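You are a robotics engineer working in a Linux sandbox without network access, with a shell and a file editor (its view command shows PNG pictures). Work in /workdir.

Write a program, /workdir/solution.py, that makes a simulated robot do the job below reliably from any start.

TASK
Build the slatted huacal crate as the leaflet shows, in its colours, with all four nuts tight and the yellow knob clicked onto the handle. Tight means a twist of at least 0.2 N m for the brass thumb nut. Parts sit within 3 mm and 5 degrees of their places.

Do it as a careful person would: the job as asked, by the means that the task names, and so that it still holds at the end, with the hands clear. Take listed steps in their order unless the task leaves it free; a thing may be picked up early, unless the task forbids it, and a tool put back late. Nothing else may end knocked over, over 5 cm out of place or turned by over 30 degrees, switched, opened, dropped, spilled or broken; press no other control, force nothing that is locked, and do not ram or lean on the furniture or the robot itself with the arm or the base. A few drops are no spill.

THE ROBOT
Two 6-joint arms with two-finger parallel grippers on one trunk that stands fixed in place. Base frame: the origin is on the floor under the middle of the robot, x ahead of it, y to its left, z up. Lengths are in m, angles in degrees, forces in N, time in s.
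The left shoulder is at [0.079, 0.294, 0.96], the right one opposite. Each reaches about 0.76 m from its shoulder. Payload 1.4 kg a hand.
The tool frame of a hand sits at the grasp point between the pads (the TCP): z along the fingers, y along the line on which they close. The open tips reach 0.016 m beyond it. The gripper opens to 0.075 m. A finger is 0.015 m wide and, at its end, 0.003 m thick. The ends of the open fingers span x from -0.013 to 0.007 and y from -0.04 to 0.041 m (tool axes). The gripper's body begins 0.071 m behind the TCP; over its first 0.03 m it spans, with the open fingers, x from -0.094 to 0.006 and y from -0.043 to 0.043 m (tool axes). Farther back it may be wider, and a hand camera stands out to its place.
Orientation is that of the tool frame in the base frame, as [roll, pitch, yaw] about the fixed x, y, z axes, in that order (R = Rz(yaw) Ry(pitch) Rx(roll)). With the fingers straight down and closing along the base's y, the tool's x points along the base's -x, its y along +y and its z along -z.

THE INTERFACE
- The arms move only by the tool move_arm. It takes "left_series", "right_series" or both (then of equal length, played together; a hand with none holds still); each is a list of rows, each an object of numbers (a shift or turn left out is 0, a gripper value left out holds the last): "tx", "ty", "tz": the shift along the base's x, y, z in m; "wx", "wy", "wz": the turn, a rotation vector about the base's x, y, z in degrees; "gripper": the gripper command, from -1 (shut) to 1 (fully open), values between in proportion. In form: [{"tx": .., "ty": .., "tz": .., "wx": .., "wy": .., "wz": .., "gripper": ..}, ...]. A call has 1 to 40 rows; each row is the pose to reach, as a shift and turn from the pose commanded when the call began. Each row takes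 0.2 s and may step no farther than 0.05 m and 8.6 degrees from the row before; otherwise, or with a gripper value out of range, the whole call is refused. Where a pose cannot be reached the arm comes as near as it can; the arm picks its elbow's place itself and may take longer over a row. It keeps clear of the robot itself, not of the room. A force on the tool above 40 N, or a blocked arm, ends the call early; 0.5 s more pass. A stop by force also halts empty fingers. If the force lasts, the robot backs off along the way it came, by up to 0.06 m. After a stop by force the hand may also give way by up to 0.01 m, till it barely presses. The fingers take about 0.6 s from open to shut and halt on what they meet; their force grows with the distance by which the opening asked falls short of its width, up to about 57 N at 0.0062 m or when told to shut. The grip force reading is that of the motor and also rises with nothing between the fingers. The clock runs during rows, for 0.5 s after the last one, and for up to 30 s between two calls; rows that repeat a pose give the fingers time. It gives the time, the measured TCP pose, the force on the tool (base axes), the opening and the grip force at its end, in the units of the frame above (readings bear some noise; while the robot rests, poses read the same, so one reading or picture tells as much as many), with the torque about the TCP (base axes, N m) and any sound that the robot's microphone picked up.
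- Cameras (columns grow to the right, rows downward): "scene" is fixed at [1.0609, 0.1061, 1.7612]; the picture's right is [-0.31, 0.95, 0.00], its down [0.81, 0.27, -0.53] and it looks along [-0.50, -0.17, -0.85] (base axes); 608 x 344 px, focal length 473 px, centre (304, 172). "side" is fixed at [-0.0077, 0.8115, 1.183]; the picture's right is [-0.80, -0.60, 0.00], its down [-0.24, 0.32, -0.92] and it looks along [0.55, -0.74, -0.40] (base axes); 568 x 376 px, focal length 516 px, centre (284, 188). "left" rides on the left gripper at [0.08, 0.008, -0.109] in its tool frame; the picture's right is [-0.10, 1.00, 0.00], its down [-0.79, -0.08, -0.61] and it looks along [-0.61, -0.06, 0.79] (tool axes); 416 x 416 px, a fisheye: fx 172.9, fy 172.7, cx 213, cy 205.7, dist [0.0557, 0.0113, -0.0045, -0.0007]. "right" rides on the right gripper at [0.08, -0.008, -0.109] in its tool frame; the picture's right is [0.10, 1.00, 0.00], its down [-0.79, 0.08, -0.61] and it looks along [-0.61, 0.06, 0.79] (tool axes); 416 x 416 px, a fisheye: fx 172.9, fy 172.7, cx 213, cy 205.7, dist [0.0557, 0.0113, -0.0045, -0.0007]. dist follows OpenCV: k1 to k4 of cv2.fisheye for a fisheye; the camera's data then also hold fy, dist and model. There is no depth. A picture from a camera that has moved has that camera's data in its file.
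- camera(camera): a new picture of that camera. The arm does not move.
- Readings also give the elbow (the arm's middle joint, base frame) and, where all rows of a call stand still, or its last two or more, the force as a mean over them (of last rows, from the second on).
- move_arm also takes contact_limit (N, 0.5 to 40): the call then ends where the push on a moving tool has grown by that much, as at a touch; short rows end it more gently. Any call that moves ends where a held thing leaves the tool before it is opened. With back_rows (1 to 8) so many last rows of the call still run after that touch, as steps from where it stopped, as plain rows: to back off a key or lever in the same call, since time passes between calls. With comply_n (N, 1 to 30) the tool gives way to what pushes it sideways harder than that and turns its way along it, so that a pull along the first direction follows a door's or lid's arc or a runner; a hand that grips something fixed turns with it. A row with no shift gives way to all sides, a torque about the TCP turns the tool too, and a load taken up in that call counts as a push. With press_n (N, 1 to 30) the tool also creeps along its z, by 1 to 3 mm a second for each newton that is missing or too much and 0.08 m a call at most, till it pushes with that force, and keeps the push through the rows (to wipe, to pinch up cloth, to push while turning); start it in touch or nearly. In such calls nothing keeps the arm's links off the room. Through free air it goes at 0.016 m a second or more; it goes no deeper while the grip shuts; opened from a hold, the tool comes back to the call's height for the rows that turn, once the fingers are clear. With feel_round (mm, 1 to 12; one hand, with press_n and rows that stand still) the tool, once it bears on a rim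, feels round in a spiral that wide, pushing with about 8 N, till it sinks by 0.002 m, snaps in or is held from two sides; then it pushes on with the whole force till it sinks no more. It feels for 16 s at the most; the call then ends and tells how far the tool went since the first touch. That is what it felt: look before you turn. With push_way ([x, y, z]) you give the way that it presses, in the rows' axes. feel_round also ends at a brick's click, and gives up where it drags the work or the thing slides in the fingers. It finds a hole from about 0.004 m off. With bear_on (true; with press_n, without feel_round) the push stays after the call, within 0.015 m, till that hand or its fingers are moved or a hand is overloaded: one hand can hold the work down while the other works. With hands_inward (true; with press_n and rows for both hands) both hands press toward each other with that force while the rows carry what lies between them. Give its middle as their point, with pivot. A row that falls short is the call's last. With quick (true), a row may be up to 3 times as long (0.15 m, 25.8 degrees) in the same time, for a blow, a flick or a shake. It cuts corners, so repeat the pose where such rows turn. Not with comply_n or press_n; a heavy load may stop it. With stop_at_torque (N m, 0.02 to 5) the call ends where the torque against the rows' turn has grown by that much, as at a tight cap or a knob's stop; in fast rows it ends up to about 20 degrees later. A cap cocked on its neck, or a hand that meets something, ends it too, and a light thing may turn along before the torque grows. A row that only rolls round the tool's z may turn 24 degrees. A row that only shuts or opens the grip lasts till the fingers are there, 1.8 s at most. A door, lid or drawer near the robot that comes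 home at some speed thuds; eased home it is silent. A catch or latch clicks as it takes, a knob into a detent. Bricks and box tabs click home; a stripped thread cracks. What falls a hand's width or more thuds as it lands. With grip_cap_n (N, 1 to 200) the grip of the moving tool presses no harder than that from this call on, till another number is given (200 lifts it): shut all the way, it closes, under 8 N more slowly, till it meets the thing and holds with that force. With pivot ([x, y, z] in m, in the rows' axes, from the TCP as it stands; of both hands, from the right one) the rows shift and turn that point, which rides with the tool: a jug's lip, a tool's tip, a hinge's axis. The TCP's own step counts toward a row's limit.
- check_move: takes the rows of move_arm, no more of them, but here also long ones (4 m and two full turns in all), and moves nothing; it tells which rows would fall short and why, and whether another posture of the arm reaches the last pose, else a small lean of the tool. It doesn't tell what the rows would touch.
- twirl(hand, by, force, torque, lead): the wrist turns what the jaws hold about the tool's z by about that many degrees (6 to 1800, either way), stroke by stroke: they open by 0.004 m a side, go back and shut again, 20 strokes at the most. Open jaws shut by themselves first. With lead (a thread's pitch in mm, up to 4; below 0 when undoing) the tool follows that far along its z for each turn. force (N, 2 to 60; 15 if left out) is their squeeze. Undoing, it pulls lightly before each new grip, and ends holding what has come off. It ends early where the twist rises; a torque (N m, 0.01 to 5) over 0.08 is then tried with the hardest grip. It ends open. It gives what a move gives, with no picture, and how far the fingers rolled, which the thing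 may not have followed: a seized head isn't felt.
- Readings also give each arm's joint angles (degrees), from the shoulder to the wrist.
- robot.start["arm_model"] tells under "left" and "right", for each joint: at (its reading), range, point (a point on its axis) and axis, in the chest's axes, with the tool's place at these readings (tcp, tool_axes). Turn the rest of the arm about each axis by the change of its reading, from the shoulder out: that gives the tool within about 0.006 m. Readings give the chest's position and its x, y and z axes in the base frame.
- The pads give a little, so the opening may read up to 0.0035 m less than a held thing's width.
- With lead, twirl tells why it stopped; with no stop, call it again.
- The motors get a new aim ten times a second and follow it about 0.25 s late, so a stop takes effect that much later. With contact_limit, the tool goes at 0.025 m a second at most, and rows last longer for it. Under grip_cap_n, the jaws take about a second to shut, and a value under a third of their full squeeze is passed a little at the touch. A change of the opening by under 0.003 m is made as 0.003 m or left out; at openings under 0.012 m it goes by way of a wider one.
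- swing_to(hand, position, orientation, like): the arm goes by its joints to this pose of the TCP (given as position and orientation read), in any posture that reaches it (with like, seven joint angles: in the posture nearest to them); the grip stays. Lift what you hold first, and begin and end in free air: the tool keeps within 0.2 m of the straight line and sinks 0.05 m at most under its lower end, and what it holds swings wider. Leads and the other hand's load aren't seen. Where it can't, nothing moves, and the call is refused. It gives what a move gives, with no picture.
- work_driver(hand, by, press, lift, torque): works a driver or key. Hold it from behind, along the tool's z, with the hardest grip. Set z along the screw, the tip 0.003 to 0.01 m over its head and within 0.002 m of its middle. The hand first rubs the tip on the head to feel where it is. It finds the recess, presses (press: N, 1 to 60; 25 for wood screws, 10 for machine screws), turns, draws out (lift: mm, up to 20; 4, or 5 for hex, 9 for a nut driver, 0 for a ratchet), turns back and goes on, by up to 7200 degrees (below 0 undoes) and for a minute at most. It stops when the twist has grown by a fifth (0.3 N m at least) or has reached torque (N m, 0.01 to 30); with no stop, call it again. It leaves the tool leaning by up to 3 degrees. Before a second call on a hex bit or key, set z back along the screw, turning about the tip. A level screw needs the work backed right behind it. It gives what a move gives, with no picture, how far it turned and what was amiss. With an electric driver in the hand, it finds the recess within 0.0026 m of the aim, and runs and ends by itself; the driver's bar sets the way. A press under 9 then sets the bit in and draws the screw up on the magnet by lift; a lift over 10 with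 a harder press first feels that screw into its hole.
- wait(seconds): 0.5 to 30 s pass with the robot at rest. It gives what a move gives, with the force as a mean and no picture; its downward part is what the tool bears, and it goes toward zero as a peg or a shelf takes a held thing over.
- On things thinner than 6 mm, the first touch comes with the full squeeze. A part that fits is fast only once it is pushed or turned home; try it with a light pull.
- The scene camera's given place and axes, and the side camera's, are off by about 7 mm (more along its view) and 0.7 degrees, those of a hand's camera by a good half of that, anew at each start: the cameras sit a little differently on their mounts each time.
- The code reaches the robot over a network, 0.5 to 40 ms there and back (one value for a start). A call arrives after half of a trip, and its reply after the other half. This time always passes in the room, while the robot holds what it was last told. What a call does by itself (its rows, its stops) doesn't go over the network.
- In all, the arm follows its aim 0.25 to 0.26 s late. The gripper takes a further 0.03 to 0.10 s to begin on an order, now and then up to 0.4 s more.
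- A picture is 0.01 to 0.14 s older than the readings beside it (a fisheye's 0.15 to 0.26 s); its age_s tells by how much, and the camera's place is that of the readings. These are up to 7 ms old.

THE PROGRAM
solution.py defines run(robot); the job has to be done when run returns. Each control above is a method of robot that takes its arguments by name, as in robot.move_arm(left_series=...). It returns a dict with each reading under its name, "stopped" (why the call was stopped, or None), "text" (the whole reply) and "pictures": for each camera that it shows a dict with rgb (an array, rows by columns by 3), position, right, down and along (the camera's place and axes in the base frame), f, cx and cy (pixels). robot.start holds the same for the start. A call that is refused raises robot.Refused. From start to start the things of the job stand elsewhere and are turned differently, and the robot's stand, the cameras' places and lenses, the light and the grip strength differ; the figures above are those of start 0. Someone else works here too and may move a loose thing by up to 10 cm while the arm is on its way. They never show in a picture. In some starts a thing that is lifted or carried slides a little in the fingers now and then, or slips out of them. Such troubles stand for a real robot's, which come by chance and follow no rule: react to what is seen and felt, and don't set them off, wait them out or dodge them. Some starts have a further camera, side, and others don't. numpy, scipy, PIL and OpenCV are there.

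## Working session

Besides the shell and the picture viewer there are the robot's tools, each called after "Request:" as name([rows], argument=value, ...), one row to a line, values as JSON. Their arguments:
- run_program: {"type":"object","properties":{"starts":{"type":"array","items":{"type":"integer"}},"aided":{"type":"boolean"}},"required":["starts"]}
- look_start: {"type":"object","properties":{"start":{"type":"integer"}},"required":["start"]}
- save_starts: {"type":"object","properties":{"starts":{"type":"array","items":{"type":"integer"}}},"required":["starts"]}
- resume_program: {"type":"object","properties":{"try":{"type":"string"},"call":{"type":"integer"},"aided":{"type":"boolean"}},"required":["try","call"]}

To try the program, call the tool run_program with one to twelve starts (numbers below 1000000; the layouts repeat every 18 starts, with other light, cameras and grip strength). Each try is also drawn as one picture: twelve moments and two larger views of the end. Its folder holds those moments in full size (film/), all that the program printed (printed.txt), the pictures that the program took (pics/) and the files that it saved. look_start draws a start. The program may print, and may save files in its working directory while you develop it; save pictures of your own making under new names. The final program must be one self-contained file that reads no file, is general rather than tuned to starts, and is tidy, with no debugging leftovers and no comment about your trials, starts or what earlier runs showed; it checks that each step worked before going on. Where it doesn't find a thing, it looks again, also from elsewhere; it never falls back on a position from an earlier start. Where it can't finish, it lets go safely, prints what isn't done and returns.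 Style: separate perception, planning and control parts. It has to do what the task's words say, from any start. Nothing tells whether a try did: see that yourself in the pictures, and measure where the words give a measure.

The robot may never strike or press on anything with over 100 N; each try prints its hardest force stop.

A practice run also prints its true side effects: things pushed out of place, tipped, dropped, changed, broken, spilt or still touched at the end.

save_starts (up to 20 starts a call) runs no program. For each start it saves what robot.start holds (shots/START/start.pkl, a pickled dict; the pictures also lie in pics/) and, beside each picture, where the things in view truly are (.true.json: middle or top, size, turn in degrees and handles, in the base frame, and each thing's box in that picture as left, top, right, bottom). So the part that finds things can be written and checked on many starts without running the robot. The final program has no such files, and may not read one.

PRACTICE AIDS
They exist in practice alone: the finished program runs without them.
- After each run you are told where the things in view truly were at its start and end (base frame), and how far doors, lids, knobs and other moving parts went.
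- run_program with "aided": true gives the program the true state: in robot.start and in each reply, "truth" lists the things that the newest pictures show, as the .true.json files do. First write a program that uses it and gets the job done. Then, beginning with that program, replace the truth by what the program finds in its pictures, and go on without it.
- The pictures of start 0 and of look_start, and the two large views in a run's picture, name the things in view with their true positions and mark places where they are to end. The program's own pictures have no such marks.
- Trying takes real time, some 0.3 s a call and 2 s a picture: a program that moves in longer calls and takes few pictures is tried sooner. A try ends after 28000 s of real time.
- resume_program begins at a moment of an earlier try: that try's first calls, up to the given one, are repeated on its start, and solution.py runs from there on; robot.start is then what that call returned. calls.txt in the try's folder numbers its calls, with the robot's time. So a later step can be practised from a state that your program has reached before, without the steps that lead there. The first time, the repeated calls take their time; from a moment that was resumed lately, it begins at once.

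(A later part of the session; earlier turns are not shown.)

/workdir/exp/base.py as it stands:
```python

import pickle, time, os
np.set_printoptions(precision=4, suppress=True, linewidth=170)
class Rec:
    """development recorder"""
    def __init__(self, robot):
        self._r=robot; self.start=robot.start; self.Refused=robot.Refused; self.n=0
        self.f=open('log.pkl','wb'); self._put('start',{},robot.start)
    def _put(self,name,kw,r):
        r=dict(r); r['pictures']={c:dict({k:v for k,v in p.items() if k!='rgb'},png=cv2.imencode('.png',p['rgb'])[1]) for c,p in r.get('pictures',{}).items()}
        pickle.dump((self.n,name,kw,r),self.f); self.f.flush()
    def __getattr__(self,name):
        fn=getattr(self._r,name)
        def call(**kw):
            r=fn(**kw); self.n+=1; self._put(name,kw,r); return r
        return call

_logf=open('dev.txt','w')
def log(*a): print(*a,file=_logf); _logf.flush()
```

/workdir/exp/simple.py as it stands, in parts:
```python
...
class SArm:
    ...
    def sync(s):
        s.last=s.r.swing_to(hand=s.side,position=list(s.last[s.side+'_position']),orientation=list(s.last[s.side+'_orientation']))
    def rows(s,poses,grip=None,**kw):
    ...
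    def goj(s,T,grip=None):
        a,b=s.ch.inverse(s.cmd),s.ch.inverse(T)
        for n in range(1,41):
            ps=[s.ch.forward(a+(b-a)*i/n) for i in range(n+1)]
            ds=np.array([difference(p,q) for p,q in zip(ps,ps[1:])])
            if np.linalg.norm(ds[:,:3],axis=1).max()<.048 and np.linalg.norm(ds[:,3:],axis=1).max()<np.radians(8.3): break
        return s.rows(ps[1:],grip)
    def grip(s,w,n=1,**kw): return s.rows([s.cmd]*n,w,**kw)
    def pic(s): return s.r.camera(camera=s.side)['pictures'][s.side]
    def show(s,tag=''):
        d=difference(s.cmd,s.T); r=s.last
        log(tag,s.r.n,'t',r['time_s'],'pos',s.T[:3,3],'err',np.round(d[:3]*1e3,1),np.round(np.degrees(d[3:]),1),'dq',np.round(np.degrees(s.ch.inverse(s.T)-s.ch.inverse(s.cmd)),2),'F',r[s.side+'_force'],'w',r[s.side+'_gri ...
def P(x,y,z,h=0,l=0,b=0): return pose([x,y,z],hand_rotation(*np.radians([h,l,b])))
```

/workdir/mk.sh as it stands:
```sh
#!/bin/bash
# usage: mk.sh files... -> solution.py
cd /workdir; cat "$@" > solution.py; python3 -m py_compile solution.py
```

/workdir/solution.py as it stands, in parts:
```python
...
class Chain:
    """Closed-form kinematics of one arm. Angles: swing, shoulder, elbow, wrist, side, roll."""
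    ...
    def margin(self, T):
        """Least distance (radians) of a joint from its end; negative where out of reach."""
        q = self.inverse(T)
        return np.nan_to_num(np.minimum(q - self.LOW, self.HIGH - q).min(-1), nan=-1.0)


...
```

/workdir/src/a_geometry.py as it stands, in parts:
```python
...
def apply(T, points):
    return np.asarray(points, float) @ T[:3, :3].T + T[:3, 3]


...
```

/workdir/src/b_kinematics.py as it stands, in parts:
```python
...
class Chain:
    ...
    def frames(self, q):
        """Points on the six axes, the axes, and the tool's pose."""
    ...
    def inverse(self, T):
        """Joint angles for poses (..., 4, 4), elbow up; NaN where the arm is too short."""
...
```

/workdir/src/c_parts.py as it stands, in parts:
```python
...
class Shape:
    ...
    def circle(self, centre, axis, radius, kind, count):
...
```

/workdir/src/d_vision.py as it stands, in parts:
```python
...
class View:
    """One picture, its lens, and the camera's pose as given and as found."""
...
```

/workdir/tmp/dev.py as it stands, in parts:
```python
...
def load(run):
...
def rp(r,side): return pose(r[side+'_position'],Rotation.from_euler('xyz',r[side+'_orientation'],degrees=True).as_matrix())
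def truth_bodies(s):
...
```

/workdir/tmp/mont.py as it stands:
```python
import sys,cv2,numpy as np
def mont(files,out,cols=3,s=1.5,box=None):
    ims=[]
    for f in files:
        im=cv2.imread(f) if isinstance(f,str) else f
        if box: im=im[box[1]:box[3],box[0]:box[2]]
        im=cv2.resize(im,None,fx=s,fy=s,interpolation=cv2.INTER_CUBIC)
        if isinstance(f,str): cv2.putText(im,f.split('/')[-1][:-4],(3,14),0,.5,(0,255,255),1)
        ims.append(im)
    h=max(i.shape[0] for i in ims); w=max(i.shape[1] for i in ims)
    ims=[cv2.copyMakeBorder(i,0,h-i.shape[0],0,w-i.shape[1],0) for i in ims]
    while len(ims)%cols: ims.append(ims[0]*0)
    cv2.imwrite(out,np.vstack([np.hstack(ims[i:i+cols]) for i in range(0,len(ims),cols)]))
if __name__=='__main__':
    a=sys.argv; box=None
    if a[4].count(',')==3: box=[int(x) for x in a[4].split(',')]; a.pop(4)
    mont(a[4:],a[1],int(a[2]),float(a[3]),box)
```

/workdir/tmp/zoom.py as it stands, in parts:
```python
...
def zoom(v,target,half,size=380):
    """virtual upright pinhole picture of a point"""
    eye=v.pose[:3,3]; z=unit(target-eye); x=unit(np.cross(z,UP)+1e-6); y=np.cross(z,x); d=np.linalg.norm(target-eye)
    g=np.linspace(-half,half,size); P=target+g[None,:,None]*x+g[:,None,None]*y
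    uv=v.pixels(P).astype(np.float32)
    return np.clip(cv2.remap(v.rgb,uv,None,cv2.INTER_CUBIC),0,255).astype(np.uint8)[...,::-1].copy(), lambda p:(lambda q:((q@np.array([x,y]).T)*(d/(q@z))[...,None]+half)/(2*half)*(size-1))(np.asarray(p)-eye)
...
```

View /workdir/runs/006_start8/film.png

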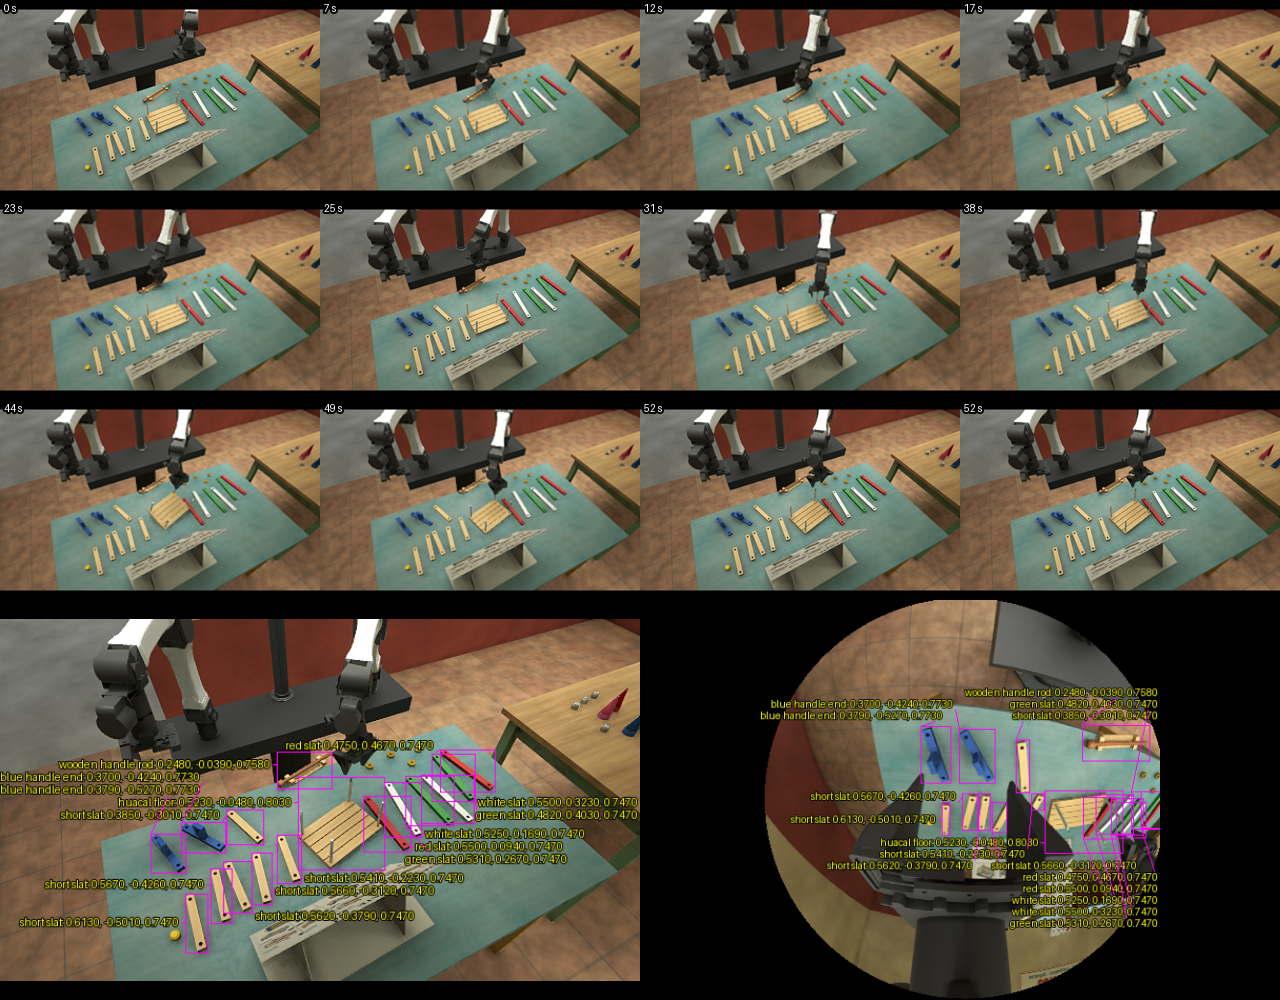

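```bash
cd /workdir && head -9 runs/006_start1/dev.txt | cut -c1-400; grep '!' runs/006_start*/dev.txt | cut -c1-400; python tmp/mont.py tmp/a.png 4 1.1 $(ls runs/006_start1/pics/*_{left,right}.png | grep -v 000_ | head -8)
```

```text
   ! None ['left hand out of reach, approached as far as the arm can: row 4 (row 4: joint 4 at its end (1 is at the shoulder); short by 0.011 m and 1.0 degrees)']
L 5 t 2.8 pos [0.3828 0.1264 0.9963] err [ 2.8 46.4 -3.7] [-0.5 -1.   2.3] dq [ 5.94 -8.62 14.7  -7.22 -0.06  3.65] F [0.4, 0.3, 0.2] w 0.075
R 5 t 6.7 pos [ 0.421  -0.0612  1.0297] err [ 1.  -1.2 -0.3] [-0.2  0.4 -0.6] dq [-0.1   0.14 -0.25  0.23  0.36  0.43] F [-0.3, -0.3, -1.1] w 0.075
L 10 t 7.6 pos [0.3622 0.1187 0.9928] err [ 2.2 48.7 -7.2] [0.  0.3 2.3] dq [ 6.31 -7.34 13.23 -5.61  0.11  4.01] F [-1.1, 0.5, -0.3] w 0.075
R 10 t 9.4 pos [ 0.4193 -0.0592  1.1022] err [-0.7  0.8  2.2] [ 0.4 -0.  -0.2] dq [ 0.05 -0.28  0.07 -0.27 -0.14  0.51] F [-0.4, -1.0, -1.4] w 0.075
L 15 t 11.4 pos [0.4245 0.1474 1.0247] err [ 4.5 47.4 -5.3] [-0.5  0.7  2.5] dq [ 6.85 -4.01  6.94 -1.74  1.97  4.04] F [1.7, -0.6, 1.4] w 0.075
R 15 t 13.2 pos [ 0.4424 -0.0591  1.048 ] err [ 2.4  0.9 -2. ] [-0.5 -0.1 -0.1] dq [ 0.21  0.62 -0.55  0.12  0.63 -0.12] F [0.6, 0.0, 0.8] w 0.075
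L 20 t 15.2 pos [0.4239 0.1287 0.9938] err [ 3.9 48.7 -6.2] [-1.2  0.2  1.7] dq [ 7.14 -5.38  8.29 -4.1   3.58  4.31] F [0.9, -0.9, 1.2] w 0.075
R 20 t 17.1 pos [ 0.4022 -0.0703  1.0004] err [ 2.2 -0.3  0.4] [-0.2  0.2 -0.1] dq [-0.12  0.61 -0.96  0.79  0.06 -0.18] F [0.1, 0.4, 0.6] w 0.075
runs/006_start1/dev.txt:   ! None ['left hand out of reach, approached as far as the arm can: row 4 (row 4: joint 4 at its end (1 is at the shoulder); short by 0.011 m and 1.0 degrees)']
```

View /workdir/tmp/a.png

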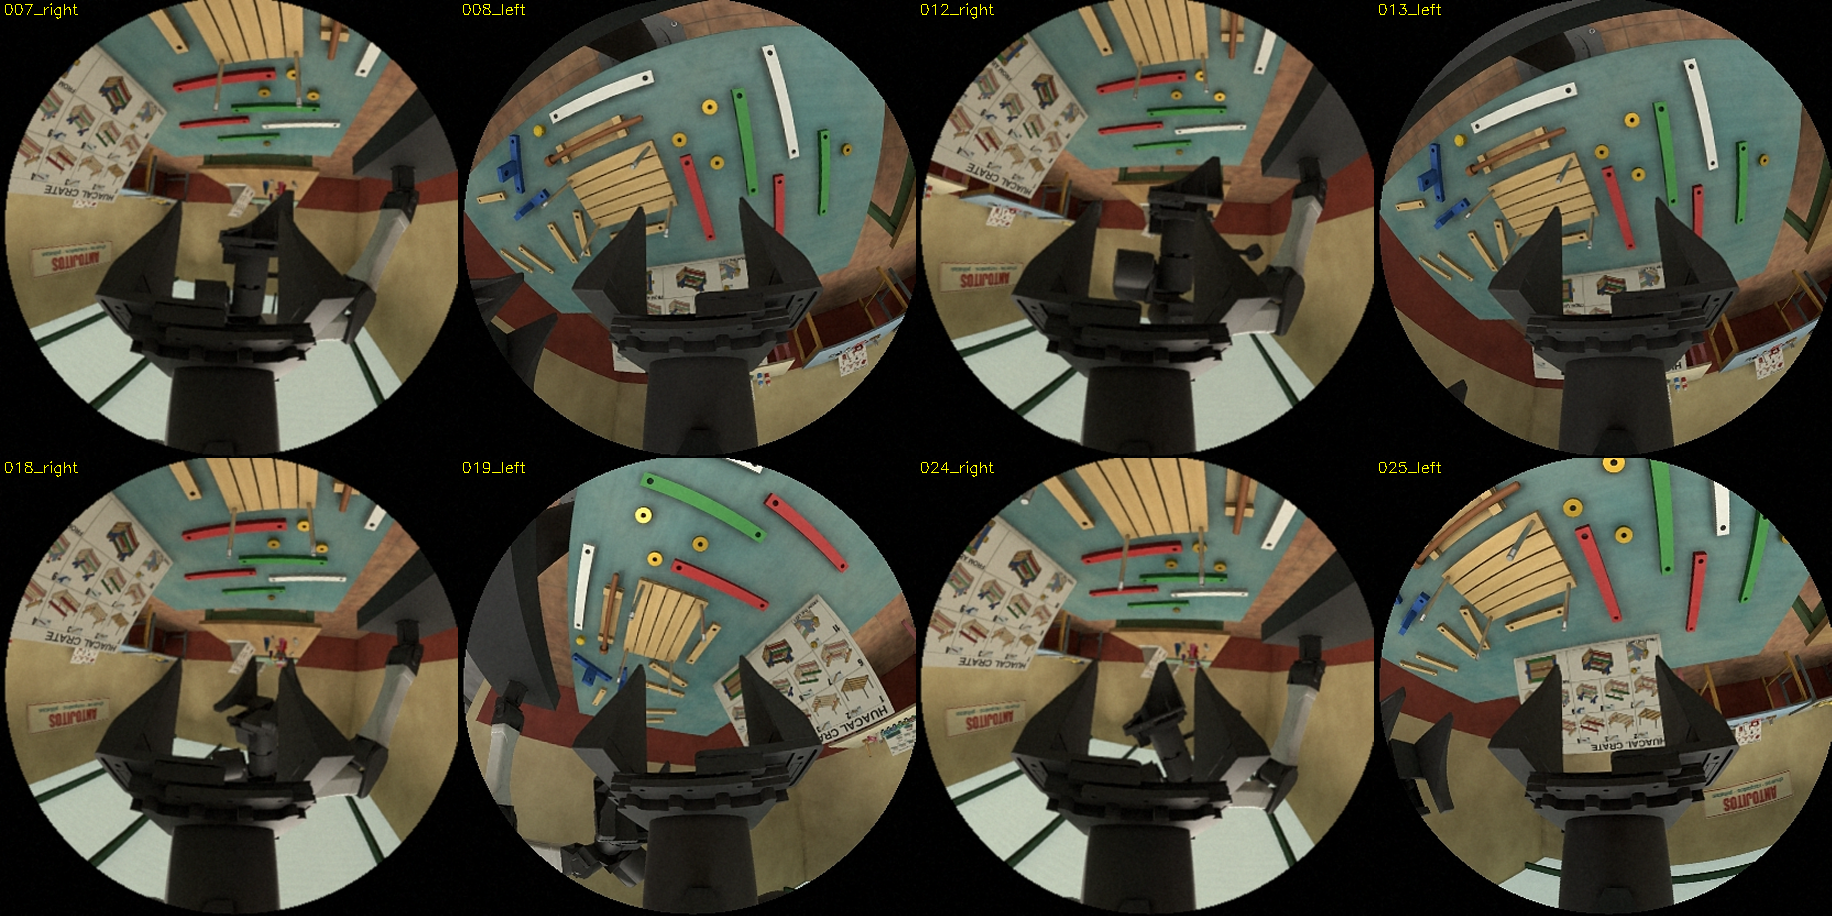

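```bash
cd /workdir
cat > exp/e4.py <<'E'
def run(robot):
    R=Rec(robot); L=SArm(R,'left'); Q=SArm(R,'right'); L.sync(); Q.sync()
    Q.goj(P(.36,-.06,1.04,60,82))
    for TL in(P(.37,.10,.90,0,0),P(.35,.10,.89,-90,0),P(.33,.12,.89,60,0),P(.44,.08,.9,-30,40)):
        log(L.ch.margin(TL)); L.goj(TL); L.rows([TL]*2); L.show('L'); Q.pic(); R.camera(camera='side')
    L.goj(P(.37,.10,.90,0,0)); L.grip(0,2); Q.pic()
E
./mk.sh src/[a-e]_*.py exp/base.py exp/simple.py exp/e4.py; python -c "
import solution as s
print(s.Chain([.06,-.3,.96],1).margin(s.P(.36,-.06,1.04,60,82)))"; rm -f dev.txt
```

```text
0.5481181976006901
```

Request:
run_program(starts=[19])

```text
start 19: the program ran to its end; ended at 23 s after 22 calls; force stops 0; side effects: none; picture: runs/007_start19/film.png
truly, at the start (base frame, m): huacal floor middle [0.43, -0.036, 0.803], turned -88.0 degrees; short slat middle [0.547, -0.049, 0.747], turned 89.0 degrees; short slat middle [0.527, -0.292, 0.747], turned -6.0 degrees; red slat middle [0.596, 0.294, 0.747], turned -1.0 degrees; red slat middle [0.511, 0.118, 0.747], turned -179.0 degrees; short slat middle [0.515, -0.205, 0.747], turned -24.0 degrees; short slat middle [0.558, -0.47, 0.747], turned 23.0 degrees; white slat middle [0.241, -0.002, 0.747], turned 87.0 degrees; white slat middle [0.346, 0.318, 0.747], turned 7.0 degrees; short slat middle [0.303, -0.457, 0.747], turned -104.0 degrees; short slat middle [0.542, -0.593, 0.747], turned 32.0 degrees; green slat middle [0.515, 0.412, 0.747], turned 4.0 degrees; green slat middle [0.413, 0.236, 0.747], turned -1.0 degrees; blue handle end middle [0.276, -0.273, 0.773], turned 146.0 degrees; blue handle end middle [0.381, -0.306, 0.773], turned -83.0 degrees;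 wooden handle rod middle [0.309, -0.051, 0.758], turned -180.0 degrees
truly, at the end (base frame, m): huacal floor middle [0.43, -0.036, 0.803], turned -88.0 degrees; short slat middle [0.547, -0.049, 0.747], turned 89.0 degrees; short slat middle [0.527, -0.292, 0.747], turned -6.0 degrees; red slat middle [0.596, 0.294, 0.747], turned -1.0 degrees; red slat middle [0.511, 0.118, 0.747], turned -179.0 degrees; short slat middle [0.515, -0.205, 0.747], turned -24.0 degrees; short slat middle [0.558, -0.47, 0.747], turned 23.0 degrees; white slat middle [0.241, -0.002, 0.747], turned 87.0 degrees; white slat middle [0.346, 0.318, 0.747], turned 7.0 degrees; short slat middle [0.303, -0.457, 0.747], turned -104.0 degrees; short slat middle [0.542, -0.593, 0.747], turned 32.0 degrees; green slat middle [0.515, 0.412, 0.747], turned 4.0 degrees; green slat middle [0.413, 0.236, 0.747], turned -1.0 degrees; blue handle end middle [0.276, -0.273, 0.773], turned 146.0 degrees; blue handle end middle [0.381, -0.306, 0.773], turned -83.0 degrees; wooden handle rod middle [0.309, -0.051, 0.758], turned -180.0 degrees
```

```bash
cd /workdir && cut -c1-130 runs/007_start19/dev.txt; cat > tmp/h1.py <<'E'
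exec(open('/workdir/tmp/zoom.py').read().split("if __name__")[0]); exec(open('/workdir/exp/crude.py').read())
L=load('007_start19'); B=truth_bodies(19); ims=[]; ch=Chain([.06,.3,.96],-1)
for n,name,kw,r in L:
    if n and 'right' in r['pictures']:
        v=View(r['pictures']['right']); T=rp(r['last'],'left')
        im,pr=zoom(v,apply(T,[-.01,0,-.1]),.16,620); im=(np.clip(im/255,0,1)**.55*255).astype(np.uint8)
        def dot(p,c): 
            for q in np.atleast_2d(pr(p)): cv2.circle(im,tuple(np.rint(q).astype(int)),2,c,-1)
        dot(apply(T,[[x,0,z] for x in np.arange(-.1,.101,.02) for z in np.arange(-.24,.021,.02)]),(0,200,255))
        dot(apply(T,[[0,0,0],[.08,.008,-.109]]),(0,0,255)); dot(ch.frames(ch.inverse(T))[0],(255,0,255)); ims.append(im)
mont(ims,'/workdir/tmp/a.png',3,1)
E
python tmp/h1.py
```

```text
0.38287094250834164
L 5 t 7.1 pos [0.3682 0.1003 0.9042] err [-1.8  0.3  4.2] [ 0.   0.1 -0.1] dq [-0.08 -0.47 -0.23  0.78  0.05  0.02] F [-0.4, 0.6, 
0.4738954682771914
L 9 t 10.8 pos [0.3498 0.1009 0.8885] err [-0.2  0.9 -1.5] [0.3 0.4 0.4] dq [ 0.13  0.44 -0.24  0.3   0.03 -0.27] F [1.0, -0.3, 0.
0.5490246833052388
L 13 t 16.1 pos [0.3287 0.1182 0.8886] err [-1.3 -1.8 -1.4] [ 0.1  0.2 -0.3] dq [-0.4   0.25  0.02 -0.07 -0.01 -0.1 ] F [1.7, -0.1
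1.084235174934134
L 17 t 20.0 pos [0.4403 0.08   0.9018] err [0.3 0.  1.8] [ 0.1 -0.   0.3] dq [-0.06 -0.11 -0.31  0.42 -0.27 -0.2 ] F [0.3, 0.0, 1.
```

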